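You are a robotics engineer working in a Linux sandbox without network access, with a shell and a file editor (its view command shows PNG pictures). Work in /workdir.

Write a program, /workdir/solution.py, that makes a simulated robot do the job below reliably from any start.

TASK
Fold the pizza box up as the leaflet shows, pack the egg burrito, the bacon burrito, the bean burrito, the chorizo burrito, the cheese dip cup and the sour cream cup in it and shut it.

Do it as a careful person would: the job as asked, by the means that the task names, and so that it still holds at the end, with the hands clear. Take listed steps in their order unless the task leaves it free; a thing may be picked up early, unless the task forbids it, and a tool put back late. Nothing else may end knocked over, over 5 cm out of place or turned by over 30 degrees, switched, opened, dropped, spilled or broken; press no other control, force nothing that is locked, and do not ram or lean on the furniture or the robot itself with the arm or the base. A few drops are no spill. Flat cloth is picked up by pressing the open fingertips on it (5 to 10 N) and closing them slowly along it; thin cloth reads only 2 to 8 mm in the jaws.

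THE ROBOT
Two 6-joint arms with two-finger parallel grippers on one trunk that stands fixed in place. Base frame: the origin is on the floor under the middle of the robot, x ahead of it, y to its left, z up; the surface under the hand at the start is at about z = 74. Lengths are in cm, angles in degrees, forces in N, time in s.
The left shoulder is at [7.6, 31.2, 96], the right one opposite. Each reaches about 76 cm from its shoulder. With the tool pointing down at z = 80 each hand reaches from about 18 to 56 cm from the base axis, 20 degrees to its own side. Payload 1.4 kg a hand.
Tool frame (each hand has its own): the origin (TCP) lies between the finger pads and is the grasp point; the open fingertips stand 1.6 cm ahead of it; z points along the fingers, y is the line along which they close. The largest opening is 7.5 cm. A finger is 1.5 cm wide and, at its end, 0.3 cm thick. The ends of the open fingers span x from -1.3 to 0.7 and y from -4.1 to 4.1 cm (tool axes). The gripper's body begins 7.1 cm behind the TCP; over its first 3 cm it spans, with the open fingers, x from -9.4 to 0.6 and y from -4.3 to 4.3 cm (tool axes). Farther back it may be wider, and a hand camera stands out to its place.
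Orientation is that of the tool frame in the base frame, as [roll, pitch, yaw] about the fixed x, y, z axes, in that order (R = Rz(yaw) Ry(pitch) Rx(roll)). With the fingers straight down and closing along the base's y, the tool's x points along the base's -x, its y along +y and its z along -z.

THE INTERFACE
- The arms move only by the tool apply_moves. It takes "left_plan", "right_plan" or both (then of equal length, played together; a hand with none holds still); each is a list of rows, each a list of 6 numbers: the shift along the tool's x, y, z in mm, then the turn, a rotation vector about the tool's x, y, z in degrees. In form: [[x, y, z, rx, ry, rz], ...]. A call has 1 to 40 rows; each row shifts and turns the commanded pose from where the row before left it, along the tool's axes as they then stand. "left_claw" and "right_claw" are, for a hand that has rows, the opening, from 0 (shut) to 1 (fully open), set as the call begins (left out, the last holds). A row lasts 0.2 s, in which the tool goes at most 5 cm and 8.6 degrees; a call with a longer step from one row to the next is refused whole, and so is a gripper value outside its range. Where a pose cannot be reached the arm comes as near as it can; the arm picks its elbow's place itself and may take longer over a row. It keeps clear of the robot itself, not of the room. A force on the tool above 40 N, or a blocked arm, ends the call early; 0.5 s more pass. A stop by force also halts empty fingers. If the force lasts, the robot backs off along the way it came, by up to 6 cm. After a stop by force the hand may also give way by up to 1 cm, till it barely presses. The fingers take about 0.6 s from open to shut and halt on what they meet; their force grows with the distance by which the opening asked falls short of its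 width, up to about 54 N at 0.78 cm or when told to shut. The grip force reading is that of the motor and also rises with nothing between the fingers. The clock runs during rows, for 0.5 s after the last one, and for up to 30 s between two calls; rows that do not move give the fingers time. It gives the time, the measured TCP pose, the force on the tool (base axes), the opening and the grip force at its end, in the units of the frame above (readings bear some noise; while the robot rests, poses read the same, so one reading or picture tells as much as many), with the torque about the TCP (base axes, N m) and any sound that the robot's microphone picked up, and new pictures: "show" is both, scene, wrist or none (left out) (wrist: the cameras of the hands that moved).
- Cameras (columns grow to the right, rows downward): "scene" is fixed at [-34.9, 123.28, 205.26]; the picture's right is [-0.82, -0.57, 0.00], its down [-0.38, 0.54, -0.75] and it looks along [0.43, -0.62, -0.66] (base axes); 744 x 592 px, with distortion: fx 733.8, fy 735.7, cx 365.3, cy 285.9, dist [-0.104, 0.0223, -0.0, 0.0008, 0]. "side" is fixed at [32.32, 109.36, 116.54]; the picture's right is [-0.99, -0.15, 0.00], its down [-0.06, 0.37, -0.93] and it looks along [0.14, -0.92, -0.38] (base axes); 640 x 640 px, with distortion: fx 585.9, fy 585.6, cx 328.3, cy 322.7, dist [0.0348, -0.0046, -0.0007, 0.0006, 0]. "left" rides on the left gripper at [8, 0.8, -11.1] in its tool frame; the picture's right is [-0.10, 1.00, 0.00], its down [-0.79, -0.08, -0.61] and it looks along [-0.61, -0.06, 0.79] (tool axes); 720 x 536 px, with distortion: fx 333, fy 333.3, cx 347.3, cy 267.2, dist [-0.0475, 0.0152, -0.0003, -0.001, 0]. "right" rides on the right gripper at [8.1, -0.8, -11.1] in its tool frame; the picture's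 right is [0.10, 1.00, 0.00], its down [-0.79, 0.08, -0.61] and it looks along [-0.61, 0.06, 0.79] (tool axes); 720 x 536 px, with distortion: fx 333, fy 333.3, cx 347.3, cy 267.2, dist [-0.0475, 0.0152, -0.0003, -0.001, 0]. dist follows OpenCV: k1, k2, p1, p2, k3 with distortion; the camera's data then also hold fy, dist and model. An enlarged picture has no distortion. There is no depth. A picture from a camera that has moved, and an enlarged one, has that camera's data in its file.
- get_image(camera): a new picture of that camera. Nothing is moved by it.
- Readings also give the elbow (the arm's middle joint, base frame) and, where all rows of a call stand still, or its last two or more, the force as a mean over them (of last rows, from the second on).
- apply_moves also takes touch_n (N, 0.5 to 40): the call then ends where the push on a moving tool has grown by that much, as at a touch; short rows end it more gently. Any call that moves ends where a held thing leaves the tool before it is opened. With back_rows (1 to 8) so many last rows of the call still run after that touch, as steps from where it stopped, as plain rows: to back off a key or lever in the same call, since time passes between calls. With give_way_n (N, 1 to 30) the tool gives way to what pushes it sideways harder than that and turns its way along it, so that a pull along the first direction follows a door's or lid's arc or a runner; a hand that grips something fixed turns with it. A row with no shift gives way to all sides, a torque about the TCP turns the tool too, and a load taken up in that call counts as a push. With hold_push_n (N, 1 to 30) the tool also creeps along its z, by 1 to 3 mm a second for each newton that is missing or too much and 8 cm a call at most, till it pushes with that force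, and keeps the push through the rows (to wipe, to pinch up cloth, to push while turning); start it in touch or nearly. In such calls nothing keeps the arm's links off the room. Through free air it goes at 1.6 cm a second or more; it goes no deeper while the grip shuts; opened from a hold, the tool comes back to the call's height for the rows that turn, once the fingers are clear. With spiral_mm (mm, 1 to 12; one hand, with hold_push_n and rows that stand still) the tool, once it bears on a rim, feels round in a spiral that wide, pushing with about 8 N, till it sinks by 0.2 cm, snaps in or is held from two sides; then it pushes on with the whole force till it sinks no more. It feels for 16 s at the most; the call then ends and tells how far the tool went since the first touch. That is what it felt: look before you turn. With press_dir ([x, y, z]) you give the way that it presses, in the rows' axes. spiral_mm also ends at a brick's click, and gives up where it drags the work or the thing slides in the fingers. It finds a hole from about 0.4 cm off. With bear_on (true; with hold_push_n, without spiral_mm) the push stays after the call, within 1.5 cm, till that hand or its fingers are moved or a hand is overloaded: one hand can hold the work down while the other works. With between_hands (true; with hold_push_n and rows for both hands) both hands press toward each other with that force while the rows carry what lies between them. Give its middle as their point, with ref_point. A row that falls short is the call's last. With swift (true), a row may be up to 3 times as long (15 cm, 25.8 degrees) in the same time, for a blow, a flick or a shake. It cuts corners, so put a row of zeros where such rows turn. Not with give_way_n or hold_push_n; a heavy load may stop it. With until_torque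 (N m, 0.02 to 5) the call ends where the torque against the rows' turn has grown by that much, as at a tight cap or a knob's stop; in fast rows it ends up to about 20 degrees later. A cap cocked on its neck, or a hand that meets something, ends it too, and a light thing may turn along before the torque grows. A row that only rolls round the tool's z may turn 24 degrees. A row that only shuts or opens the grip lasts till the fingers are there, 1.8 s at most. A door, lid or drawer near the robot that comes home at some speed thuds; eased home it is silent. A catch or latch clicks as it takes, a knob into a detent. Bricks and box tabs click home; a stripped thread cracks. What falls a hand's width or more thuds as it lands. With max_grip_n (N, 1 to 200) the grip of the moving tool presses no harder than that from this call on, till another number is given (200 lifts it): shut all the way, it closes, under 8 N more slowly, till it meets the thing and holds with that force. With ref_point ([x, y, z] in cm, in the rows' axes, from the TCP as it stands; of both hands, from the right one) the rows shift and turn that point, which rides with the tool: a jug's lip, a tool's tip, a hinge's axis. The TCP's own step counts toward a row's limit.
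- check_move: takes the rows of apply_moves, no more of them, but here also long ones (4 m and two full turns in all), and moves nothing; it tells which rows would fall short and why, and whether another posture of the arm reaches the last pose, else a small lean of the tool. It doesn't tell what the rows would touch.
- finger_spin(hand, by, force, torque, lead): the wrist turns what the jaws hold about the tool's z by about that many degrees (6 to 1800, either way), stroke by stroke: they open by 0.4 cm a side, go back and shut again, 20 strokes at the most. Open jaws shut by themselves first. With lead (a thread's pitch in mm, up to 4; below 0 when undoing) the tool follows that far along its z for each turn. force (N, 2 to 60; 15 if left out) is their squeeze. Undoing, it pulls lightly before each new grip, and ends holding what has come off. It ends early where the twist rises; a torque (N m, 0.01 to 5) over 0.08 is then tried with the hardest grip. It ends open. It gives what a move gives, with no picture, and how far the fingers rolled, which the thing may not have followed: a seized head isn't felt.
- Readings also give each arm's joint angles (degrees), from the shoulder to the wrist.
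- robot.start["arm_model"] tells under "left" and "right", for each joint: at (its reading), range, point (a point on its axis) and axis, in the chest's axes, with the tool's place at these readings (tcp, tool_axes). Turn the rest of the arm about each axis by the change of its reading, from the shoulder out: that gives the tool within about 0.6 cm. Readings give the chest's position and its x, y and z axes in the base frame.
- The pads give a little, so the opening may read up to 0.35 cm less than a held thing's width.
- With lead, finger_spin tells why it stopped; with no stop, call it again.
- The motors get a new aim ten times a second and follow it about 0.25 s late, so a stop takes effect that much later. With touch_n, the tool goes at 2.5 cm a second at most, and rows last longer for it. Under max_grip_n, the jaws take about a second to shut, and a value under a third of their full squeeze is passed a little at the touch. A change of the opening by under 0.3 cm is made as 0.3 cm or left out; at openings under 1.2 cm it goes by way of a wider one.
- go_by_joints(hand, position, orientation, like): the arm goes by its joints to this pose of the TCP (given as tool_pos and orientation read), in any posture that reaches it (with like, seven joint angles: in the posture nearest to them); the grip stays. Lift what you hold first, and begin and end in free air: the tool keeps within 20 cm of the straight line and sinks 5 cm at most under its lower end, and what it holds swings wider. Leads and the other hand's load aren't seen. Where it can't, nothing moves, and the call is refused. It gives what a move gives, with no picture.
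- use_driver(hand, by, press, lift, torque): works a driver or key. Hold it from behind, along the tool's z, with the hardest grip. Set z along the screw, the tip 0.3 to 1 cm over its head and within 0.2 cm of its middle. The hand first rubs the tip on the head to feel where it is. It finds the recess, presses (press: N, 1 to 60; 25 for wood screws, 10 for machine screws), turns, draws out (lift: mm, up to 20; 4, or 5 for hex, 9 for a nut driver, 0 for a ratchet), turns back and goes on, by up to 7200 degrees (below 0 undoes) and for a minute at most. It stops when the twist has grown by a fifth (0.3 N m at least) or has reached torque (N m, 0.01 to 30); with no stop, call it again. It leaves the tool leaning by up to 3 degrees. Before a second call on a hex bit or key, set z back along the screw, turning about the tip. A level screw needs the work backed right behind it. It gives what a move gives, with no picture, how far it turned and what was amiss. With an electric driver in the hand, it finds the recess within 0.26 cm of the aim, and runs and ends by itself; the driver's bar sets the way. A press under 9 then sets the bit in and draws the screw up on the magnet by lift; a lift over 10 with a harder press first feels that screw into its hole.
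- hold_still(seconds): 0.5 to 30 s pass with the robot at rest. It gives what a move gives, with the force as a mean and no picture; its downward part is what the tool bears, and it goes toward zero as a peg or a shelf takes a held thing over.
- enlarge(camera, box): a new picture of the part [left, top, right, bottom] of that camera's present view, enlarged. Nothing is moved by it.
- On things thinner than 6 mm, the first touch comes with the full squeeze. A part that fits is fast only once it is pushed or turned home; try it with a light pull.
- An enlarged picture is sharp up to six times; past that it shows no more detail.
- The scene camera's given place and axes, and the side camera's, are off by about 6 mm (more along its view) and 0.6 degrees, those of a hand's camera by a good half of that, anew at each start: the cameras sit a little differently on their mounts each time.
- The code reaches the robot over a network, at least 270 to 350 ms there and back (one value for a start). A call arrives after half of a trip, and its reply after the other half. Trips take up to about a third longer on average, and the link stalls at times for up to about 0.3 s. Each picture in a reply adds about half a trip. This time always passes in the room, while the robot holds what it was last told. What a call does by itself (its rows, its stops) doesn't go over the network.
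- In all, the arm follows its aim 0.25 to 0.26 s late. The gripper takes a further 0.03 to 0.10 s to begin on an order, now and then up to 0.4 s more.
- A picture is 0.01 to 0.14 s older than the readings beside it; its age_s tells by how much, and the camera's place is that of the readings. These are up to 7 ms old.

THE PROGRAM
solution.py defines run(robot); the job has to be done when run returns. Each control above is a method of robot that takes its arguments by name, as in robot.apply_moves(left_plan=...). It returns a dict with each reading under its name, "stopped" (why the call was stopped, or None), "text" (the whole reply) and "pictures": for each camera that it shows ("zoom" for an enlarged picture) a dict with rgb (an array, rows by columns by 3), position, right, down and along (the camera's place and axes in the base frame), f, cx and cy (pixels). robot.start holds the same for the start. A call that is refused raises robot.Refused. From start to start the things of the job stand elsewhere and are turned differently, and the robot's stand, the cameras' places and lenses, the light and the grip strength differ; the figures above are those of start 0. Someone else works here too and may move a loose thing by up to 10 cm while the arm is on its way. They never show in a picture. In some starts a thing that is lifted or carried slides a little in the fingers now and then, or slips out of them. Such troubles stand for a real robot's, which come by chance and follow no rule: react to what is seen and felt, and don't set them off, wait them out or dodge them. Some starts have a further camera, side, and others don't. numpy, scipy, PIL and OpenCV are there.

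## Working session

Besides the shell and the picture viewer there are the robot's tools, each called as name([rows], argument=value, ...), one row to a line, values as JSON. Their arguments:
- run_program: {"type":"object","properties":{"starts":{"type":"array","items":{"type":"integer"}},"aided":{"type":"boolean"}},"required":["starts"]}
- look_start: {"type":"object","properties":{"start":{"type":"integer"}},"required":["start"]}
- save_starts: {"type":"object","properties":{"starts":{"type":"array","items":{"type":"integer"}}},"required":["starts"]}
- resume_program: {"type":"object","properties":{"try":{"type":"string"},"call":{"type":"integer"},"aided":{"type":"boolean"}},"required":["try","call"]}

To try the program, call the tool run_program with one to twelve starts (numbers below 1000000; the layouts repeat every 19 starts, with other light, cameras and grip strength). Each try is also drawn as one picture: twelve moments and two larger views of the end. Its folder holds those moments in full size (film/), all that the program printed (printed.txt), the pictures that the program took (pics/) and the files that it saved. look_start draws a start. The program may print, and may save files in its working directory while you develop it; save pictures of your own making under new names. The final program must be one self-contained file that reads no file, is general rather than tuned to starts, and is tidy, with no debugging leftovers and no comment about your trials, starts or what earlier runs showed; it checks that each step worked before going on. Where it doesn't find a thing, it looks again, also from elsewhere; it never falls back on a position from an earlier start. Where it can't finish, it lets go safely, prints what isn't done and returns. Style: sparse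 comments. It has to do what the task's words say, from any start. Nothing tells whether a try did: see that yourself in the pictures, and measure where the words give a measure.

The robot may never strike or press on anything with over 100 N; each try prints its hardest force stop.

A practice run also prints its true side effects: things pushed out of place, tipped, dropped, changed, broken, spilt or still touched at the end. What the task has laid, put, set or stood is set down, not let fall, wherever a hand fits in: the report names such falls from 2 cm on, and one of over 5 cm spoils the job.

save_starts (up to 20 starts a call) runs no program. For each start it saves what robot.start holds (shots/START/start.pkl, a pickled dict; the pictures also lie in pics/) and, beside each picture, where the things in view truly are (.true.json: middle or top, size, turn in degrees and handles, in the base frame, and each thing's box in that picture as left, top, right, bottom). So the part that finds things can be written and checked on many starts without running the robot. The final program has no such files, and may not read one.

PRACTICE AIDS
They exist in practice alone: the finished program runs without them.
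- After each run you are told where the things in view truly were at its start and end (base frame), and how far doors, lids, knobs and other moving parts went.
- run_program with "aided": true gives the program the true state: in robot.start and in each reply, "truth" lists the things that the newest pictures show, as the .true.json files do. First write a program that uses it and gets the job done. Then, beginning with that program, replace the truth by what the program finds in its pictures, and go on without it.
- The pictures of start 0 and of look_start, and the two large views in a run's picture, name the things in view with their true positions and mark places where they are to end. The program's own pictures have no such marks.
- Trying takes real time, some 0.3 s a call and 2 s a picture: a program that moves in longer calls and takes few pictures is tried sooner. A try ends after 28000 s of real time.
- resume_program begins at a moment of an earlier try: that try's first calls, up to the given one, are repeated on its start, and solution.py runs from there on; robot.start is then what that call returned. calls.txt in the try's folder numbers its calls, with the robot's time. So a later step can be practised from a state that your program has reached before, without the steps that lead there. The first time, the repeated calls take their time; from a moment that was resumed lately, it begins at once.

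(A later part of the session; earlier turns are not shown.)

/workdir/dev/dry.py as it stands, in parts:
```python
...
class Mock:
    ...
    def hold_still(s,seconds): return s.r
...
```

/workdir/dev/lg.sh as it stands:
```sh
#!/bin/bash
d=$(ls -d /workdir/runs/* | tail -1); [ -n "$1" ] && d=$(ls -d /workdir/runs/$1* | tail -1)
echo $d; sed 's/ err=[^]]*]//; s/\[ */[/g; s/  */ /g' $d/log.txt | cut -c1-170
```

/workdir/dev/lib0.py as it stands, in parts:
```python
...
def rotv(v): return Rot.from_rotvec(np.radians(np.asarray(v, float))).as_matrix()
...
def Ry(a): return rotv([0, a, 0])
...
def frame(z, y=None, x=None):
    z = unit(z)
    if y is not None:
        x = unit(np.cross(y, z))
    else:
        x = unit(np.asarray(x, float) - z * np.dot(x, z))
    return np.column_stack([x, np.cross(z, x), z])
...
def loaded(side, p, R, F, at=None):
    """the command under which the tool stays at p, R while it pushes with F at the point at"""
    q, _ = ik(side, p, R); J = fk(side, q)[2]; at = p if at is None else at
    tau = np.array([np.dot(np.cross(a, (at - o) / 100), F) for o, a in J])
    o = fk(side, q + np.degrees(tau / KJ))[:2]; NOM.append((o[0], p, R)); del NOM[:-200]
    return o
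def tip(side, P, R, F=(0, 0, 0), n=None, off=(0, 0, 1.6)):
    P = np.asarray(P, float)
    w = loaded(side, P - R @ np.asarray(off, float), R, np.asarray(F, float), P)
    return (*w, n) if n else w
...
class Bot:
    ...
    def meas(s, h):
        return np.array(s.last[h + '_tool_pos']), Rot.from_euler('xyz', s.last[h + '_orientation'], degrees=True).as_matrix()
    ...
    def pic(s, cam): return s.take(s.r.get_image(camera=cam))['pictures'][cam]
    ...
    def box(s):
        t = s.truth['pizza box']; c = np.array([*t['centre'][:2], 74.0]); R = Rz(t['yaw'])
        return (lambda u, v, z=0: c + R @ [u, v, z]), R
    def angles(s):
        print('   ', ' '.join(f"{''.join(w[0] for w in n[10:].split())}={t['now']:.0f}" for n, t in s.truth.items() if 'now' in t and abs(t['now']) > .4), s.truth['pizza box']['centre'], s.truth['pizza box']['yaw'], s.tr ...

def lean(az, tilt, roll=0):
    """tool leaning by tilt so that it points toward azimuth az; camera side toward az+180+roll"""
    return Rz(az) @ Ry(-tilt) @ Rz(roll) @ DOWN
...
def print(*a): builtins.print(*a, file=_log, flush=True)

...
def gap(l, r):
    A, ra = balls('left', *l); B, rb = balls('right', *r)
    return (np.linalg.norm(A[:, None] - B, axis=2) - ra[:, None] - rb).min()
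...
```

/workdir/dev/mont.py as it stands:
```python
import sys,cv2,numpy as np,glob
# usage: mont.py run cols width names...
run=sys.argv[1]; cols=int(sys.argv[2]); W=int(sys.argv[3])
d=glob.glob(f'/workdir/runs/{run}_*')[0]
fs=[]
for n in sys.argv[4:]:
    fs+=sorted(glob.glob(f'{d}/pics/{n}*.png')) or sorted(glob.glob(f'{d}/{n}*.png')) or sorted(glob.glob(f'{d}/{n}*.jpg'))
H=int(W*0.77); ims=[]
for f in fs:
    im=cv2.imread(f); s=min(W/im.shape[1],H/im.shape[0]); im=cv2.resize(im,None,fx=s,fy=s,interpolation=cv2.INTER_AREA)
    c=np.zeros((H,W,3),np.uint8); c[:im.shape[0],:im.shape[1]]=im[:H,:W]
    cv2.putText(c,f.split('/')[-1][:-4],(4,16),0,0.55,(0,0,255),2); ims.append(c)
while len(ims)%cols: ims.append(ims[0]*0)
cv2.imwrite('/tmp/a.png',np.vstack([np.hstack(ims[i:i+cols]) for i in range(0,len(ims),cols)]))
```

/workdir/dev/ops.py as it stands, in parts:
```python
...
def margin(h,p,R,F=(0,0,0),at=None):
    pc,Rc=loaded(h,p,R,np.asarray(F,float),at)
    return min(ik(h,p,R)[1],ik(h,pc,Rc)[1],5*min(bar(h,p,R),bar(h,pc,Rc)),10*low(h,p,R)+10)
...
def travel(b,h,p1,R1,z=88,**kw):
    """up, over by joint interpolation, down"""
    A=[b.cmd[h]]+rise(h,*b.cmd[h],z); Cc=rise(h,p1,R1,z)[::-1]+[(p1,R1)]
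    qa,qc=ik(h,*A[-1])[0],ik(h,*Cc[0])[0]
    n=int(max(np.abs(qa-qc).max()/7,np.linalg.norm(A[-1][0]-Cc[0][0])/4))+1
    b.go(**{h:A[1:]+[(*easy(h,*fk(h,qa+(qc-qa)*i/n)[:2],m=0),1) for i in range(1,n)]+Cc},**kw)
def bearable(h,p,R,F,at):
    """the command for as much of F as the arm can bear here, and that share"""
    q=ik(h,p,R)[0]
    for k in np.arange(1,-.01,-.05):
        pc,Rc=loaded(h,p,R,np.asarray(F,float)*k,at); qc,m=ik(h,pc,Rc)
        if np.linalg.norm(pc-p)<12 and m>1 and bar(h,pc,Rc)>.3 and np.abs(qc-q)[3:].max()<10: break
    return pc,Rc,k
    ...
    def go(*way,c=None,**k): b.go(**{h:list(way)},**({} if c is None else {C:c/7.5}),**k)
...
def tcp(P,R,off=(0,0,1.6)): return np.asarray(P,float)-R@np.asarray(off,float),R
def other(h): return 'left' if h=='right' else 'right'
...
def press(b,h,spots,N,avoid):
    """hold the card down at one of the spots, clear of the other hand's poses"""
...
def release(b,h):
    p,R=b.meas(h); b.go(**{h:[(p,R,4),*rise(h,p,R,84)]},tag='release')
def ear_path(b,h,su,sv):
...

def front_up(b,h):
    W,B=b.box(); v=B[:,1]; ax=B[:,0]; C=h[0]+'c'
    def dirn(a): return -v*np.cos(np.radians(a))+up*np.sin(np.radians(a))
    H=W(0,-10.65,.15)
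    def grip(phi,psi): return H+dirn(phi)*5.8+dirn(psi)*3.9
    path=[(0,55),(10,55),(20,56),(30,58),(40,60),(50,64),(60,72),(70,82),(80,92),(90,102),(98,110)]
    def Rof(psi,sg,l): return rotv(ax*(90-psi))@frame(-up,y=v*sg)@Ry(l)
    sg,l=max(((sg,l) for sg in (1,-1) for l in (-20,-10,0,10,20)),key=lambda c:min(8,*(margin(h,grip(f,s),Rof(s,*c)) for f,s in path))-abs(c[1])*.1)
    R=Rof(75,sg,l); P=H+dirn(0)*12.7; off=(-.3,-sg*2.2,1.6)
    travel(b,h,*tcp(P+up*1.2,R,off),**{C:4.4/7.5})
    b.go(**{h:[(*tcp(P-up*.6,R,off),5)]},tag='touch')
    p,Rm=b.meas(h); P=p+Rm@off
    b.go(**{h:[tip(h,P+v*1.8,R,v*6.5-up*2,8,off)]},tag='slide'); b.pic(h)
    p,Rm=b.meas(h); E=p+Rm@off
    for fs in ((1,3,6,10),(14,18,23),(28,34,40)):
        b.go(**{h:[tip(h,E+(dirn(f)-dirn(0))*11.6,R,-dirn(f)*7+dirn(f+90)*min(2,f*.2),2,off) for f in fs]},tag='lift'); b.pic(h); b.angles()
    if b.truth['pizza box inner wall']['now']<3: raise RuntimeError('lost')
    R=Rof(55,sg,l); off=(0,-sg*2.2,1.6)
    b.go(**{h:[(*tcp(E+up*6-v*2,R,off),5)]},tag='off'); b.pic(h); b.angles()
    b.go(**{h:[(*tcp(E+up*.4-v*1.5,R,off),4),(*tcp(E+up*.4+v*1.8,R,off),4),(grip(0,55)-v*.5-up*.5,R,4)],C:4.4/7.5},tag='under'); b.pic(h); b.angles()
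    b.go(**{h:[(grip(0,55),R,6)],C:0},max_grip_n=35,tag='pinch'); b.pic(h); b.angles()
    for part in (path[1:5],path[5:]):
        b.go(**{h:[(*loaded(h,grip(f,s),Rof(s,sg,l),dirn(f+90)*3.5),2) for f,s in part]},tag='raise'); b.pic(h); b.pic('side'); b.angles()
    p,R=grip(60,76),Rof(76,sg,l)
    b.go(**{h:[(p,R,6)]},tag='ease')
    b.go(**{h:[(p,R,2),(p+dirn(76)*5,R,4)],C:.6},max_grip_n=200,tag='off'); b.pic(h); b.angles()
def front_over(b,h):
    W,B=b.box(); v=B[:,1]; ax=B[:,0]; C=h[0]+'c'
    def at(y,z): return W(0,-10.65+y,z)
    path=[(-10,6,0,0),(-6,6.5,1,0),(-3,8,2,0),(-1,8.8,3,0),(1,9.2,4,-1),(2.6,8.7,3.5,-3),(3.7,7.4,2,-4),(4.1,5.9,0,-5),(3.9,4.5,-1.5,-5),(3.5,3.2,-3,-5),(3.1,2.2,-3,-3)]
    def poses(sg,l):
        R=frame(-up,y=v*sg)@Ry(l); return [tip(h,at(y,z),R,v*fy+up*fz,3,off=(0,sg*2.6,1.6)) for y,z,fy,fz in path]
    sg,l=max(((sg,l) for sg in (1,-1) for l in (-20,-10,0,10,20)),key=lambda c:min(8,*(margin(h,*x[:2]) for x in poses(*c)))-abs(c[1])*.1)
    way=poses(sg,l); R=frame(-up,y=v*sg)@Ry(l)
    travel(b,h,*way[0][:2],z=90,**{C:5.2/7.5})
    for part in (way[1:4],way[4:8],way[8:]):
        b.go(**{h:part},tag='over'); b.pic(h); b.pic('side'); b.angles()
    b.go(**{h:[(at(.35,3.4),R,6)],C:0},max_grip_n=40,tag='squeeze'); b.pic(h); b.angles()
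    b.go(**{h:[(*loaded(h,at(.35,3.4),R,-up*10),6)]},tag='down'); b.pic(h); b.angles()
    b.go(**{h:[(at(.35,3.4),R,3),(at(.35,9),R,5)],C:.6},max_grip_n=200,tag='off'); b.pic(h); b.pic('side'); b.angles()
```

View /workdir/start0/pics/000_scene.png

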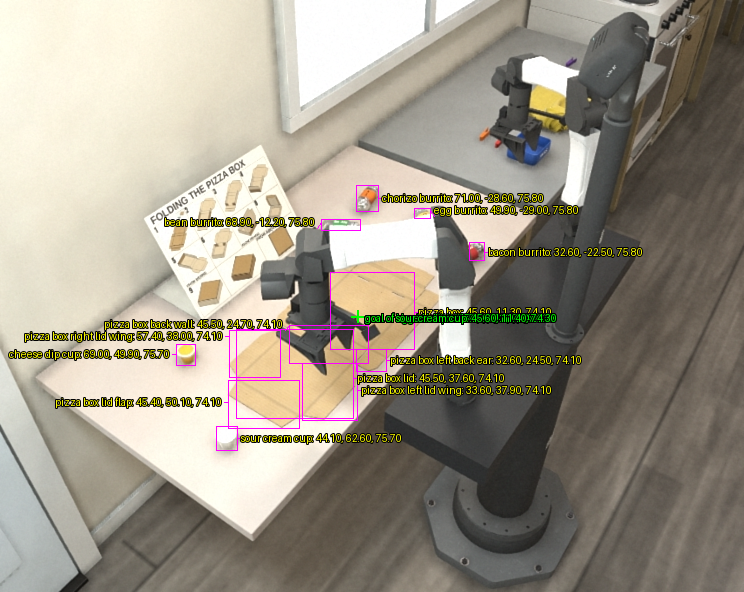

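```bash
cd /workdir; python - <<'E'
s=open('dev/ops.py').read()
a=s.index('def front_up'); c=s.index('def front_over')
new='''def pair(h,x,a): return gap(*((x,a) if h=='left' else (a,x)))
def grip_wall(b,h,spots,avoid,N=12):
    """pinch an upright wall at one of the spots (point on the wall, outward normal, how far out it leans there)"""
    o=[]
    for i,(P,n,out) in enumerate(spots):
        for sg in (1,-1):
            for lam in range(-35,36,7):
                R=frame(-up,y=sg*n)@Ry(lam); m=min(margin(h,P,R),margin(h,P+up*4,R))
                if m<2: continue
                pc,Rc,k=bearable(h,P,R,-up*N,P)
                g=min([9]+[pair(h,x,a) for a in avoid for x in ((P,R),(pc,Rc))])
                o.append((min(m,10)*.3+min(g,6)+k*10-abs(lam)*.05-i*.3,i,R,m,g,k,sg,lam))
    sc,i,R,m,g,k,sg,lam=max(o,key=lambda t:t[0]); P,n,out=spots[i]; print('grip',i,round(m),round(g,1),round(k,2),sg,lam); C=h[0]+'c'
    travel(b,h,P+n*out+up*4.5,R,**{C:.6},max_grip_n=200)
    b.go(**{h:[(P+n*out,R,4)]}); b.pic(h)
    b.go(**{h:[(P,R,6)],C:0},max_grip_n=45,tag='grip')
    return P,R
def bear(h,P,R,N=12,n=5): return (*bearable(h,P,R,-up*N,P)[:2],n)
def front_plan(b,h):
    W,B=b.box(); v=B[:,1]; ax=B[:,0]
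    def dirn(a): return -v*np.cos(np.radians(a))+up*np.sin(np.radians(a))
    H=W(0,-10.65,.15)
    def grip(phi,psi): return H+dirn(phi)*5.8+dirn(psi)*3.9
    path=[(38,60),(50,66),(60,73),(70,82),(80,92),(90,102),(96,110)]
    def Rof(psi,sg,l): return rotv(ax*(90-psi))@frame(-up,y=v*sg)@Ry(l)
    sg,l=max(((sg,l) for sg in (1,-1) for l in (-20,-10,0,10,20)),key=lambda c:min(8,*(margin(h,grip(f,s),Rof(s,*c)) for f,s in path))-abs(c[1])*.1)
    return H,dirn,grip,path,(lambda s:Rof(s,sg,l)),sg
def front_up(b,h):
    W,B=b.box(); v=B[:,1]; C=h[0]+'c'; g=other(h)
    H,dirn,grip,path,Rof,sg=front_plan(b,h)
    release(b,g)
    G,RG=grip_wall(b,g,[(W(su*10.3,vv,3.3),B[:,0]*su,.9) for vv in (5,8) for su in (-1,1)],[(grip(f,s),Rof(s)) for f,s in path]+[(W(0,-9,4),Rof(90))])
    b.pic('scene'); b.angles()
    R=Rof(62); P=H+dirn(0)*12.8; off=(-.3,-sg*2.3,1.6)
    travel(b,h,*tcp(P+up*1.2,R,off),**{C:4.6/7.5},max_grip_n=200)
    b.go(**{h:[(*tcp(P-up*.2,R,off),4)]},tag='touch')
    b.go(**{g:[(G+up*4,RG,6)]},tag='tilt'); b.pic(h); b.pic('side'); b.angles()
    p,Rm=b.meas(h); P=p+Rm@off
    b.go(**{h:[tip(h,P+v*2.3+up*.2,R,v*3,6,off)]},tag='slide'); b.pic(h)
    b.go(**{g:[(G,RG,6),bear(g,G,RG)]},tag='down'); b.pic(h); b.pic('side'); b.angles()
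    off=(-.3,-sg*2.3,-.5)
    for fs in (((14,11.5,4),(20,11.4,4),(27,11.3,3)),((35,11.1,2.5),(45,10.9,1.5))):
        b.go(**{h:[tip(h,H+dirn(f)*r,R,-dirn(f)*c+dirn(f+90)*2.2,3,off) for f,r,c in fs]},tag='lift'); b.pic(h); b.pic('side'); b.angles()
    f,s=path[0]
    b.go(**{h:[(*loaded(h,grip(f,s),Rof(s),dirn(f+90)*2.5),6)],C:0},max_grip_n=35,tag='pinch'); b.pic(h); b.angles()
    b.go(**{h:[(*loaded(h,grip(f,s),Rof(s),dirn(f+90)*3.),2) for f,s in path[1:]]},tag='raise'); b.pic(h); b.pic('side'); b.angles()
    p,R=grip(60,76),Rof(76)
    b.go(**{h:[(p,R,6)]},tag='ease')
    b.go(**{h:[(p,R,2),(p+dirn(76)*5,R,4)],C:.6},max_grip_n=200,tag='off'); b.pic(h); b.angles()
'''
open('dev/ops.py','w').write(s[:a]+new+s[c:])
E
cat > solution.py <<'E'
import sys; sys.path.insert(0,'/workdir/dev')
from ops import *
def run(robot):
    FROM.append('040'); b=Bot(robot); b.pic('scene')
    front_up(b,'right'); front_over(b,'right')
E
python dev/dry.py 10 38.1 -1.8 17; grep -v '^    ' /tmp/dry/log.txt | sed 's/ err=.*//' | head -60
```

```text
dry ok
#2 release l p=[36.9 46.1 95.2]
grip 2 9 3.7 1.0 -1 -21
   gap 1.8 arms 28.1 at #3  row 25 [array([26.,  3., 84.])]
   gap 0.9 arms 28.6 at #3  row 26 [array([25.,  3., 82.])]
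#3  l p=[25.1  2.6 81.8]
#4  l p=[25.1  2.6 77.3]
#6 grip l p=[25.9  2.8 77.3]
#8  r p=[ 44.3 -23.1  77.8]
#9 touch r p=[ 44.3 -23.1  76.4]
#10 tilt l p=[25.9  2.8 81.3]
#13 slide r p=[ 43.6 -20.9  76.6]
   gap 0.3 arms 18.8 at #15 down row 10 [array([24.,  6., 75.])]
#15 down l p=[25.9  2.8 77.3]
#18 lift r p=[ 43.2 -19.5  79.9]
#21 lift r p=[ 42.5 -17.3  82.5]
#24 pinch r p=[ 43.1 -18.2  81.1]
#26 raise r p=[ 40.6 -10.1  83.6]
#29 ease r p=[ 42.3 -15.7  83. ]
#30 off r p=[ 42.7 -16.8  87.8]
#32  r p=[ 44.9 -24.   81.6]
#33 over r p=[ 42.3 -15.4  84.4]
#36 over r p=[ 40.8 -10.6  81.5]
#39 over r p=[ 41.1 -11.5  77.8]
#42 squeeze r p=[ 41.1 -11.6  77.4]
#44 down r p=[ 41.1 -11.6  77.4]
#46 off r p=[ 41.1 -11.6  83. ]
```

resume_program(try="040_start10", call=102, aided=true)

```text
start 10: the program ran to its end; ended at 288 s after 48 calls; force stops 0; side effects: order box inner is still touched; order box left side is still touched; picture: runs/044_start10/film.png
truly, at the start (base frame, cm): pizza box middle [39.1, -0.7, 74.1], turned 25.0 degrees; egg burrito middle [30.6, -44.4, 75.8], turned -110.0 degrees; pizza box inside top [39.0, -0.6, 74.3], turned 25.0 degrees; bacon burrito middle [26.3, -29.7, 75.8], turned 110.0 degrees; bean burrito middle [58.6, -35.5, 75.8], turned 59.0 degrees; chorizo burrito middle [43.3, -40.5, 75.8], turned 118.0 degrees; cheese dip cup middle [61.8, 28.2, 75.7], turned -179.0 degrees; sour cream cup middle [72.3, 32.2, 75.7], turned -144.0 degrees; pizza box right lid wing middle [38.5, 28.5, 74.1], turned to 0.0 degrees (shut 90.0, open 0.0); pizza box lid flap middle [22.6, 34.4, 74.1], turned to 0.0 degrees (shut 90.0, open 0.0); pizza box lid middle [27.9, 23.1, 74.1], turned to 0.0 degrees (shut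 90.0, open 0.0); pizza box right back ear middle [45.2, 16.7, 74.1], turned to 0.0 degrees (shut 90.0, open 0.0); pizza box left lid wing middle [17.0, 18.4, 74.1], turned to 0.0 degrees (shut 90.0, open 0.0); pizza box back wall middle [33.4, 11.4, 74.1], turned to -0.0 degrees (shut 90.0, open 0.0); peg tin middle [38.0, -94.0, 76.2], turned -90.0 degrees; pizza box left front ear middle [33.1, -18.2, 74.1], turned to -0.0 degrees (shut 90.0, open 0.0)
truly, at the end (base frame, cm): pizza box middle [37.2, -1.2, 74.1], turned 15.0 degrees; egg burrito middle [30.6, -44.4, 75.8], turned -110.0 degrees; pizza box inside top [37.1, -1.0, 74.3], turned 15.0 degrees; bacon burrito middle [26.3, -29.7, 75.8], turned 110.0 degrees; bean burrito middle [58.6, -35.5, 75.8], turned 59.0 degrees; chorizo burrito middle [43.3, -40.5, 75.8], turned 118.0 degrees; cheese dip cup middle [61.8, 28.2, 75.7], turned -179.0 degrees; sour cream cup middle [72.3, 32.2, 75.7], turned -144.0 degrees; pizza box inner wall middle [40.2, -12.4, 82.1], turned to 10.5 degrees (shut 90.0, open 0.0); pizza box wall top middle [40.6, -13.8, 79.4], turned to 46.1 degrees (shut 90.0, open 0.0); pizza box left back ear middle [23.8, 8.9, 76.9], turned to 0.0 degrees (shut 90.0, open 0.0); pizza box front wall middle [40.3, -12.7, 76.6], turned to 63.2 degrees (shut 90.0, open 0.0); pizza box left side middle [27.2, -3.9, 76.9], turned to 86.4 degrees (shut 90.0, open 0.0); pizza box left front ear middle [32.8, -13.3, 77.1], turned to 86.3 degrees (shut 90.0, open 0.0); pizza box right front ear middle [47.9, -9.5, 77.6], turned to 80.1 degrees (shut 90.0, open 0.0); pizza box back wall middle [33.7, 11.8, 74.2], turned to 0.2 degrees (shut 90.0, open 0.0)
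truly, parts that move: pizza box right lid wing turns from 90 (shut) to 0 (open) degrees: 0 at the start, 0 to 0 on the way, 0 at the end; pizza box lid flap turns from 90 (shut) to 0 (open) degrees: 0 at the start, 0 to 0 on the way, 0 at the end; pizza box lid turns from 90 (shut) to 0 (open) degrees: 0 at the start, 0 to 0 on the way, 0 at the end; pizza box right back ear turns from 90 (shut) to 0 (open) degrees: 0 at the start, 0 to 0 on the way, -0 at the end; pizza box left lid wing turns from 90 (shut) to 0 (open) degrees: 0 at the start, 0 to 0 on the way, 0 at the end; pizza box back wall turns from 90 (shut) to 0 (open) degrees: -0 at the start, -2.2 to 0.3 on the way, 0.2 at the end; pizza box left front ear turns from 90 (shut) to 0 (open) degrees: -0 at the start, -0 to 117.9 on the way, 86.3 at the end; pizza box left back ear turns from 90 (shut) to 0 (open) degrees: 0 at the start, 0 to 0 on the way, 0 at the end
```

```bash
cd /workdir; dev/lg.sh | cut -c1-150; python dev/mont.py 044 4 420 '*side'
```

```text
/workdir/runs/044_start10
resumed [array([-4.6, 4.5, -3.7]), array([0.3, -0.3, 0.2])]
#2 release l p=[35.6 6.1 84. ] F=[-0.9 1.3 0.3] w=0.0 g=38.9
grip 2 9 3.7 1.0 -1 -21
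 gap 1.8 arms 5.0 at #3 row 31 [array([26., 3., 84.])]
 gap 0.9 arms 4.8 at #3 row 32 [array([25., 3., 82.])]
#3 l p=[25.2 3. 81. ] F=[-2.7 1.6 5.4] w=4.52 g=0.0
#4 l p=[25.1 2.9 76.6] F=[-2.4 2.2 7. ] w=4.52 g=0.0
#6 grip l p=[26.3 2.9 76.7] F=[-2.6 1.8 6.4] w=0.2 g=54.9
 lfe=76 ls=85 rs=72 rfe=70 [37.9, -2.4, 74.2] 15.0 0
#8 r p=[43.8 -22.7 77.6] F=[0.6 -1.6 1.2] w=4.56 g=0.0
#9 touch r p=[43.9 -22.8 76.7] F=[0.4 -1. -0.6] w=4.56 g=0.0
#10 tilt l p=[26. 3.2 80.6] F=[-2.2 1.4 4.7] w=0.2 g=55.2
 lfe=76 fw=-1 ls=76 rs=72 rfe=70 [37.5, -2.2, 76.4] 14.0 10
#13 slide r p=[43.2 -20.3 76.9] F=[-1.3 2.4 -0.3] w=4.59 g=1.2
 gap 0.3 arms 18.3 at #15 down row 10 [array([24., 6., 75.])]
#15 down l p=[25.5 4.2 76.6] F=[-1.3 -0.4 -9.4] w=0.2 g=54.6
 lfe=76 fw=4 ls=86 wt=3 rs=72 iw=3 rfe=70 [37.1, -1.3, 74.1] 15.0 0
#18 lift r p=[43.1 -19.5 79.3] F=[-0.7 2.9 2.6] w=4.59 g=1.8
 lfe=76 fw=12 ls=86 wt=7 rs=72 iw=7 rfe=70 [37.1, -1.2, 74.1] 15.0 0
#21 lift r p=[42.6 -17.9 82. ] F=[-0.7 3.5 1.7] w=4.59 g=1.9
 lfe=76 fw=24 ls=86 wt=12 rs=72 iw=11 rfe=70 [37.1, -1.2, 74.1] 15.0 0
#24 pinch r p=[43. -18.7 81.7] F=[-0.6 3.3 -1.2] w=0.24 g=33.9
 lfe=76 fw=22 ls=86 wt=21 rs=72 iw=19 rfe=70 [37.1, -1.2, 74.1] 15.0 0
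#26 raise r p=[40.5 -10.6 84.4] F=[-1.1 2.4 -3.3] w=0.24 g=31.5
 lfe=86 fw=65 ls=86 wt=36 rs=72 iw=15 rfe=79 [37.1, -1.2, 74.1] 15.0 0
#29 ease r p=[42.4 -16. 83.6] F=[-0.1 1.3 -2.8] w=0.2 g=32.0
#30 off r p=[42.3 -16.7 87.2] F=[0.4 -0.6 2.3] w=4.49 g=0.1
 lfe=79 fw=31 ls=86 wt=17 rs=72 iw=7 rfe=70 [37.1, -1.2, 74.1] 15.0 0
#32 r p=[42.6 -23.5 81.3] F=[0.5 -0.6 1. ] w=5.2 g=0.0
#33 over r p=[40.1 -14.2 84.5] F=[0.4 1. -0.2] w=5.2 g=0.1
 lfe=88 fw=74 ls=86 wt=30 rs=72 iw=12 rfe=82 [37.2, -1.2, 74.1] 15.0 0
#36 over r p=[39.1 -10.4 82.6] F=[0.4 0.8 -9.6] w=5.2 g=0.1
 lfe=93 fw=91 ls=86 wt=56 rs=72 iw=19 rfe=115 [37.2, -1.2, 74.1] 15.0 0
#39 over r p=[39.3 -10.6 81.8] F=[2.1 -2. -20.3] w=5.2 g=0.5
 lfe=118 fw=92 ls=86 wt=61 rs=72 iw=23 rfe=122 [37.2, -1.2, 74.1] 15.0 0
#42 squeeze r p=[39.2 -9.7 81.4] F=[1.8 -0.8 -17.4] w=0.0 g=42.6
 lfe=98 fw=90 ls=86 wt=73 rs=72 iw=16 rfe=118 [37.2, -1.2, 74.1] 15.0 0
#44 down r p=[39. -9.7 81. ] F=[1.8 -0.6 -24.9] w=0.0 g=42.8
 lfe=98 fw=91 ls=87 wt=74 rs=72 iw=17 rfe=119 [37.2, -1.2, 74.1] 15.0 0
#46 off r p=[39.2 -10.7 82.6] F=[1.3 -1.7 1.8] w=4.52 g=0.2
 lfe=86 fw=63 ls=86 wt=46 rs=72 iw=10 rfe=80 [37.2, -1.2, 74.1] 15.0 0
```

View /tmp/a.png

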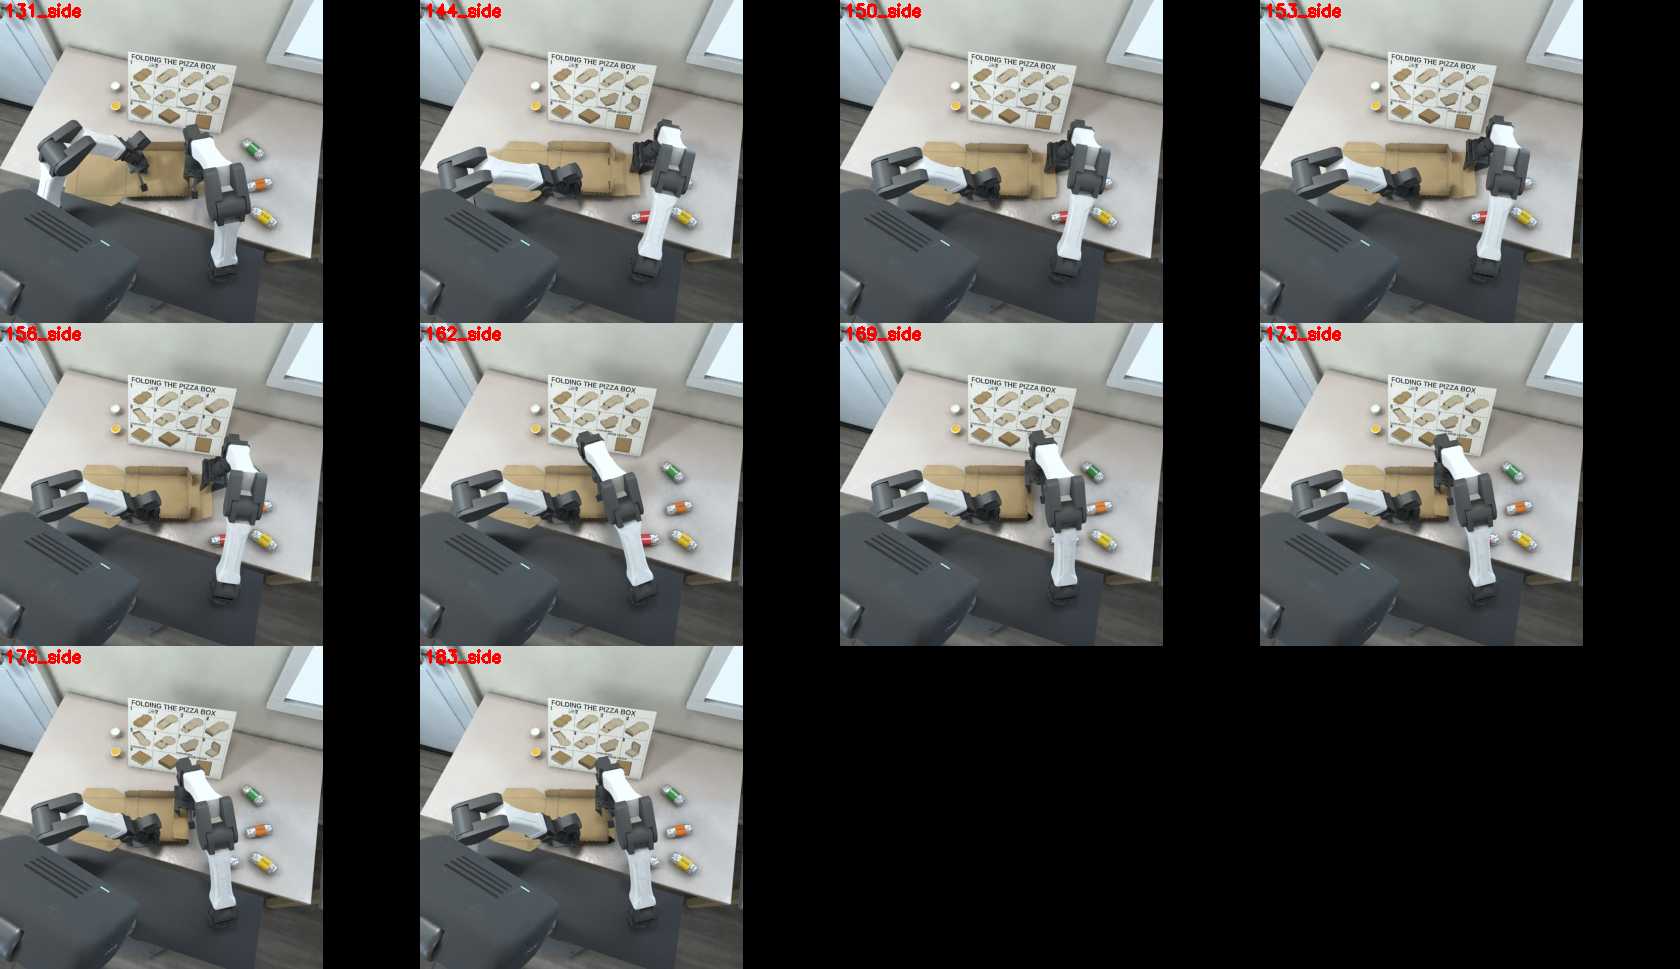

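```bash
cd /workdir; ls runs/044_start10/pics | grep png | tr '\n' ' '; python dev/mont.py 044 3 560 161_r 165_r 168_r 172_r 175_r 182_r
```

```text
131_side.png 132_scene.png 137_left.png 139_scene.png 143_right.png 144_side.png 146_right.png 149_right.png 150_side.png 152_right.png 153_side.png 155_right.png 156_side.png 158_right.png 161_right.png 162_side.png 165_right.png 168_right.png 169_side.png 172_right.png 173_side.png 175_right.png 176_side.png 178_right.png 180_right.png 182_right.png 183_side.png 
```

View /tmp/a.png

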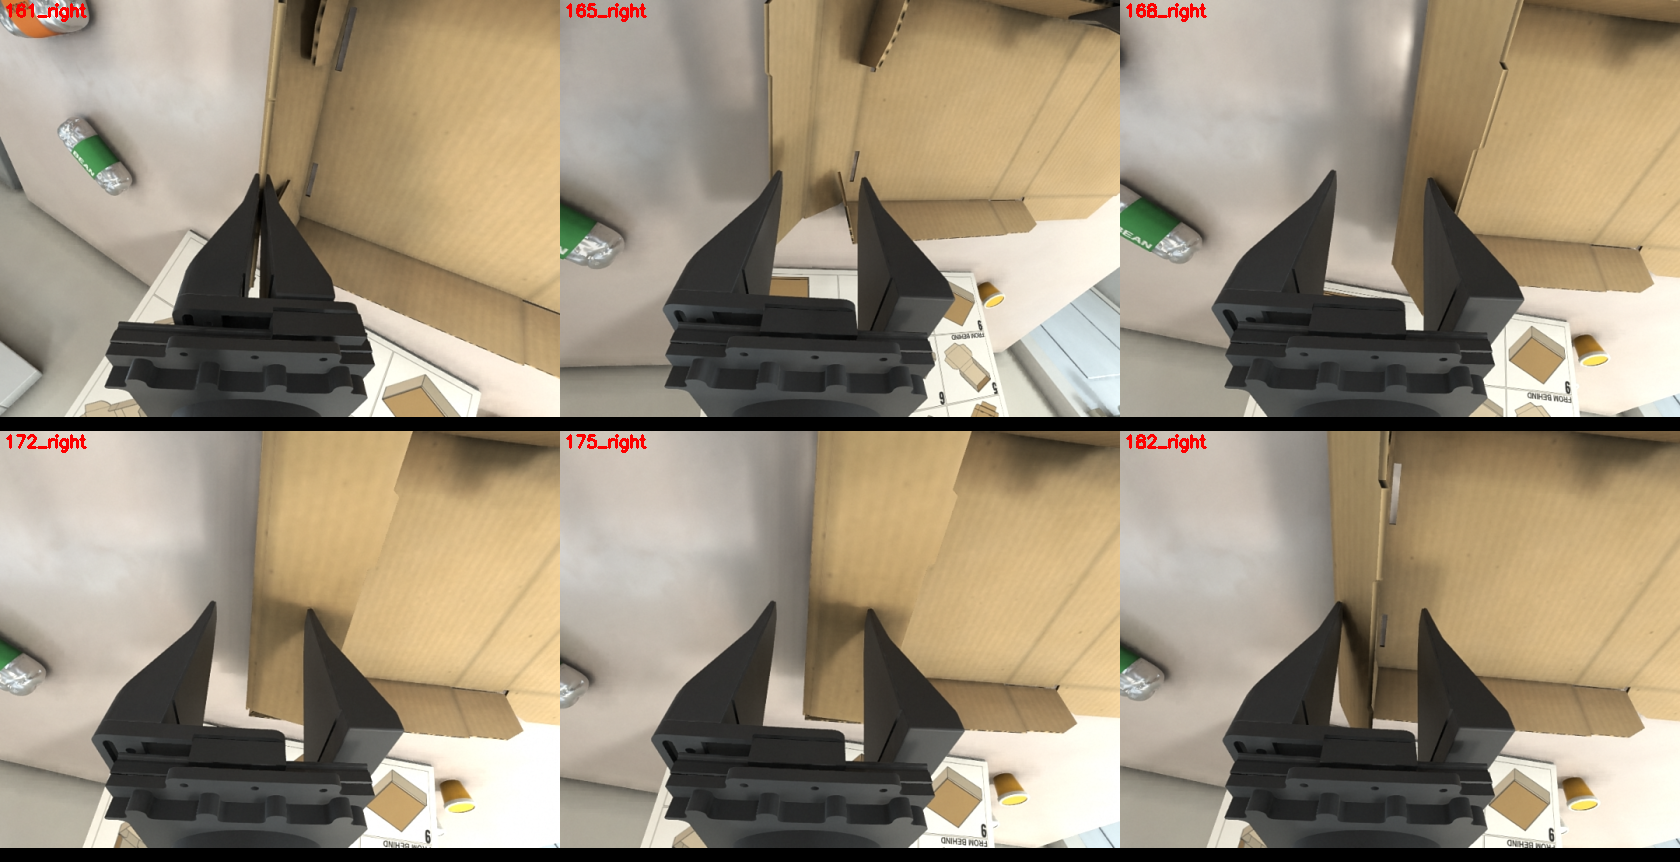

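```bash
cd /workdir; cat >> dev/ops.py <<'E'
def flat_path(b,h,su,vv=-6):
    W,B=b.box(); d=-B[:,0]*su; o=[]
    pts=[(-3.6,4.2,0,0),(-1.5,4.2,.5,0),(.6,4.3,2,0),(2.4,3.8,3,-2),(3.6,2.6,2,-4),(4.1,1.4,1,-5),(4.2,.5,0,-7)]
    for az in range(0,360,45):
        for t in (0,10,20):
            for r in range(0,360,45):
                if t==0 and az: continue
                R=lean(az,t,r); P=[W(su*10.15,vv,z)+d*y for y,z,*_ in pts]
                m=min(margin(h,*tcp(x,R)) for x in (P[0],P[-1])); g=min(pair(h,tcp(x,R),b.meas(other(h))) for x in (P[0],P[3],P[-1]))
                o.append((min(m,10)*.3+min(g,6)+R[:,2]@d*4+abs(R[:,0]@d)-t*.03,R,P))
    sc,R,P=max(o,key=lambda t:t[0])
    return [tip(h,x,R,d*fy+up*fz,3) for x,(_,_,fy,fz) in zip(P,pts)]
def flatten(b,h,su,wait=0):
    way=flat_path(b,h,su)
    travel(b,h,*way[0][:2],z=85,**{h[0]+'c':0})
    b.go(**{h:way[1:]},tag='flat'); b.pic(h); b.angles()
    if wait: b.r.hold_still(seconds=wait)
    b.go(**{h:[(*x[:2],1) for x in way[-2::-1]]},tag='back'); b.pic(h); b.angles()
E
cat > solution.py <<'E'
import sys; sys.path.insert(0,'/workdir/dev')
from ops import *
def run(robot):
    FROM.append('038'); b=Bot(robot); b.pic('scene'); W,B=b.box()
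    av=[x for su in (1,-1) for x in ear_path(b,'right',su,-1)[::2]]
    press(b,'left',[W(0,8,0)],20,av)
    flatten(b,'right',1); b.r.hold_still(seconds=8); b.pic('scene'); b.angles()
    flatten(b,'right',1); flatten(b,'right',1,15); flatten(b,'right',-1,0)
E
python dev/dry.py 10 38.1 -1.8 17; grep -v '^    ' /tmp/dry/log.txt | sed 's/ err=.*//' | head -60
```

```text
dry ok
ear right 1 -1 7.8 -1 0
ear right -1 -1 8.2 1 0
press 0 30 3.6 1.0
#2  l p=[35.8  6.5 77. ]
#3 hold l p=[35.8  6.5 75.7]
#4  r p=[53.  -4.1 79.7]
#5 flat r p=[45.5 -6.3 76. ]
#7 back r p=[53.  -4.1 79.7]
#10  r p=[53.  -4.1 79.7]
#11 flat r p=[45.5 -6.3 76. ]
#13 back r p=[53.  -4.1 79.7]
#15  r p=[53.  -4.1 79.7]
#16 flat r p=[45.5 -6.3 76. ]
#18 back r p=[53.  -4.1 79.7]
   gap 2.4 arms 14.4 at #20  row 15 [array([ 27., -12.,  80.])]
#20  r p=[ 26.9 -11.8  79.8]
#21 flat r p=[34.4 -9.5 76.1]
#23 back r p=[ 26.9 -11.8  79.8]
```

resume_program(try="038_start10", call=80, aided=true)

```text
start 10: the program ran to its end; ended at 246 s after 26 calls; force stops 0; side effects: order box is still touched; picture: runs/045_start10/film.png
truly, at the start (base frame, cm): pizza box middle [39.1, -0.7, 74.1], turned 25.0 degrees; egg burrito middle [30.6, -44.4, 75.8], turned -110.0 degrees; pizza box inside top [39.0, -0.6, 74.3], turned 25.0 degrees; bacon burrito middle [26.3, -29.7, 75.8], turned 110.0 degrees; bean burrito middle [58.6, -35.5, 75.8], turned 59.0 degrees; chorizo burrito middle [43.3, -40.5, 75.8], turned 118.0 degrees; cheese dip cup middle [61.8, 28.2, 75.7], turned -179.0 degrees; sour cream cup middle [72.3, 32.2, 75.7], turned -144.0 degrees; pizza box right lid wing middle [38.5, 28.5, 74.1], turned to 0.0 degrees (shut 90.0, open 0.0); pizza box lid flap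 middle [22.6, 34.4, 74.1], turned to 0.0 degrees (shut 90.0, open 0.0); pizza box lid middle [27.9, 23.1, 74.1], turned to 0.0 degrees (shut 90.0, open 0.0); pizza box right back ear middle [45.2, 16.7, 74.1], turned to 0.0 degrees (shut 90.0, open 0.0); pizza box left lid wing middle [17.0, 18.4, 74.1], turned to 0.0 degrees (shut 90.0, open 0.0); pizza box back wall middle [33.4, 11.4, 74.1], turned to -0.0 degrees (shut 90.0, open 0.0); peg tin middle [38.0, -94.0, 76.2], turned -90.0 degrees; pizza box left front ear middle [33.1, -18.2, 74.1], turned to -0.0 degrees (shut 90.0, open 0.0)
truly, at the end (base frame, cm): pizza box middle [37.6, -2.4, 74.1], turned 16.0 degrees; egg burrito middle [30.6, -44.4, 75.8], turned -110.0 degrees; pizza box inside top [37.6, -2.2, 74.3], turned 16.0 degrees; bacon burrito middle [26.3, -29.7, 75.8], turned 110.0 degrees; bean burrito middle [58.6, -35.5, 75.8], turned 59.0 degrees; chorizo burrito middle [43.3, -40.5, 75.8], turned 118.0 degrees; cheese dip cup middle [61.8, 28.2, 75.7], turned -179.0 degrees; sour cream cup middle [72.3, 32.2, 75.7], turned -144.0 degrees; pizza box back wall middle [34.0, 10.6, 74.2], turned to 0.2 degrees (shut 90.0, open 0.0); pizza box left front ear middle [29.9, -18.0, 76.8], turned to -26.3 degrees (shut 90.0, open 0.0); pizza box left side middle [27.6, -5.2, 76.9], turned to 84.3 degrees (shut 90.0, open 0.0); pizza box right back ear middle [44.3, 13.3, 76.8], turned to -1.3 degrees (shut 90.0, open 0.0); pizza box left back ear middle [22.8, 6.9, 76.8], turned to -26.2 degrees (shut 90.0, open 0.0); pizza box right side middle [47.8, 0.6, 76.9], turned to 80.2 degrees (shut 90.0, open 0.0); pizza box front wall middle [41.3, -15.3, 74.2], turned to 0.2 degrees (shut 90.0, open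 0.0); pizza box lid middle [30.4, 23.0, 74.2], turned to -0.2 degrees (shut 90.0, open 0.0)
truly, parts that move: pizza box right lid wing turns from 90 (shut) to 0 (open) degrees: 0 at the start, 0 to 0.7 on the way, 0.7 at the end; pizza box lid flap turns from 90 (shut) to 0 (open) degrees: 0 at the start, 0 to 0 on the way, 0 at the end; pizza box lid turns from 90 (shut) to 0 (open) degrees: 0 at the start, -0.2 to 0 on the way, -0.2 at the end; pizza box right back ear turns from 90 (shut) to 0 (open) degrees: 0 at the start, -4.1 to 0 on the way, -1.3 at the end; pizza box left lid wing turns from 90 (shut) to 0 (open) degrees: 0 at the start, 0 to 0.2 on the way, 0.2 at the end; pizza box back wall turns from 90 (shut) to 0 (open) degrees: -0 at the start, -0 to 0.2 on the way, 0.2 at the end; pizza box left front ear turns from 90 (shut) to 0 (open) degrees: -0 at the start, -34.7 to -0 on the way, -26.3 at the end; pizza box inner wall turns from 90 (shut) to 0 (open) degrees: -0 at the start, -0 to -0 on the way, -0 at the end
```

```bash
cd /workdir; dev/lg.sh | cut -c1-150
```

```text
/workdir/runs/045_start10
resumed [array([-1.1, -0.2, 0.8]), array([0.1, -0.2, 0.2])]
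ear right 1 -1 7.4 -1 0
ear right -1 -1 8.2 1 0
press 0 30 3.5 1.0
#2 l p=[35.8 6.4 76.6] F=[-0.4 1.6 3.5] w=0.0 g=38.9
#3 hold l p=[35.9 6.5 75.5] F=[0.1 0.2 -19. ] w=0.0 g=38.7
#4 r p=[52.8 -3.1 79.1] F=[-0.7 -1.9 0.9] w=0.0 g=40.4
#5 flat r p=[48.4 -4.7 77.2] F=[-3.1 -3.1 -6.4] w=0.0 g=40.1
 rlw=1 rbe=-2 rs=135 ls=74 rfe=-2 [38.3, -1.9, 74.1] 19.0 0
#7 back r p=[52.9 -3.2 79.6] F=[0.1 -1.2 0.4] w=0.0 g=40.2
 rlw=1 rbe=-1 rs=78 ls=74 rfe=-1 [38.1, -2.1, 74.1] 18.0 0
 rlw=1 rbe=-1 rs=78 ls=74 rfe=-1 [38.1, -2.1, 74.1] 18.0 0
#10 r p=[52.4 -3.7 79.7] F=[0.6 -0.9 0. ] w=0.0 g=40.3
#11 flat r p=[48.1 -5.1 77.2] F=[-3.2 -3. -6.4] w=0.0 g=40.0
 rlw=1 rbe=-4 rs=136 ls=74 rfe=-4 [38.1, -2.1, 74.1] 18.0 0
#13 back r p=[52.5 -3.7 79.5] F=[-0. -1.1 0.2] w=0.0 g=39.9
 rlw=1 rbe=-1 rs=80 ls=74 rfe=-1 [37.9, -2.2, 74.1] 17.0 0
#15 r p=[52.2 -4. 79.4] F=[0.1 -1.4 0.6] w=0.0 g=39.7
#16 flat r p=[47.8 -5.4 77.2] F=[-2.5 -2.6 -6.5] w=0.0 g=39.9
 rlw=1 rbe=-4 rs=136 ls=74 rfe=-4 [37.8, -2.2, 74.1] 17.0 0
#18 back r p=[52.3 -4. 79.4] F=[-0.6 -1.7 0.5] w=0.0 g=39.7
 rlw=1 rbe=-1 rs=80 ls=74 rfe=-1 [37.6, -2.4, 74.1] 16.0 0
 gap 2.1 arms 14.5 at #20 row 37 [array([26., -13., 80.])]
#20 r p=[25.5 -12.4 79.4] F=[0.4 -1.1 2.9] w=0.0 g=40.1
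#21 flat r p=[32.2 -10.4 77.7] F=[3.5 3. -22.9] w=0.0 g=39.6
 rlw=1 lfe=-35 rbe=-1 lbe=-35 rs=80 ls=149 rfe=-1 [37.6, -2.4, 74.1] 16.0 0
#23 back r p=[25.2 -12.2 79.6] F=[1.2 -1.3 0.9] w=0.0 g=40.0
 rlw=1 lfe=-26 rbe=-1 lbe=-26 rs=80 ls=84 rfe=-1 [37.6, -2.4, 74.1] 16.0 0
```

```bash
cd /workdir; python - <<'E'
import json,glob,numpy as np
for n in (0,3):
    T={}
    for f in glob.glob(f'shots/{n}/pics/*.true.json'):
        j=json.load(open(f)); j=j['things'] if isinstance(j,dict) and 'things' in j else j
        for t in j: T[t['name']]=t
    c=T['pizza box']['centre']
    for k,t in T.items():
        if 'box' in k and n==0: print({a:b for a,b in t.items() if a not in('box',)})
E
ls runs/044_start10/film; python - <<'E'
import cv2
ims=[cv2.imread(f'/workdir/runs/044_start10/pics/{n}.png') for n in ('137_left','158_right')]
import numpy as np
cv2.imwrite('/tmp/a.png',np.hstack(ims))
E
```

```text
{'name': 'pizza box', 'centre': [45.6, 11.3, 74.1], 'size': [20.3, 21.3, 0.3], 'yaw': 0.0, 'tilt': 0, 'foot_top_z': [74.0, 74.3]}
{'name': 'pizza box inside', 'top': [45.6, 11.4, 74.3], 'size': [17.6, 17.6], 'yaw': 0.0}
{'name': 'pizza box left lid wing', 'centre': [33.6, 37.9, 74.1], 'handles': [[31.9, 39.2, 74.1]], 'moves': 'turns', 'axis': [0.0, 1.0, 0.0], 'pivot': [35.8, 37.6, 74.1], 'now': 0.0, 'shut_open': [90.0, 0.0]}
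{'name': 'pizza box lid flap', 'centre': [45.4, 50.1, 74.1], 'handles': [[45.4, 51.6, 74.1]], 'moves': 'turns', 'axis': [1.0, 0.0, 0.0], 'pivot': [45.4, 47.7, 74.1], 'now': 0.0, 'shut_open': [90.0, 0.0]}
{'name': 'pizza box lid', 'centre': [45.5, 37.6, 74.1], 'moves': 'turns', 'axis': [1.0, 0.0, 0.0], 'pivot': [45.5, 27.4, 74.1], 'now': 0.0, 'shut_open': [90.0, 0.0]}
{'name': 'pizza box left back ear', 'centre': [32.6, 24.5, 74.1], 'handles': [[33.7, 26.7, 74.1]], 'moves': 'turns', 'axis': [1.0, 0.0, 0.0], 'pivot': [32.6, 21.5, 74.1], 'now': 0.0, 'shut_open': [90.0, 0.0]}
{'name': 'pizza box back wall', 'centre': [45.5, 24.7, 74.1], 'moves': 'turns', 'axis': [1.0, 0.0, 0.0], 'pivot': [45.5, 21.9, 74.1], 'now': -0.0, 'shut_open': [90.0, 0.0]}
{'name': 'pizza box right lid wing', 'centre': [57.4, 38.0, 74.1], 'handles': [[59.1, 39.3, 74.1]], 'moves': 'turns', 'axis': [0.0, -1.0, 0.0], 'pivot': [55.2, 37.7, 74.1], 'now': 0.0, 'shut_open': [90.0, 0.0]}
00_215s.png
01_216s.png
02_216s.png
03_228s.png
04_231s.png
05_231s.png
06_245s.png
07_245s.png
08_258s.png
09_274s.png
10_274s.png
11_288s.png
```

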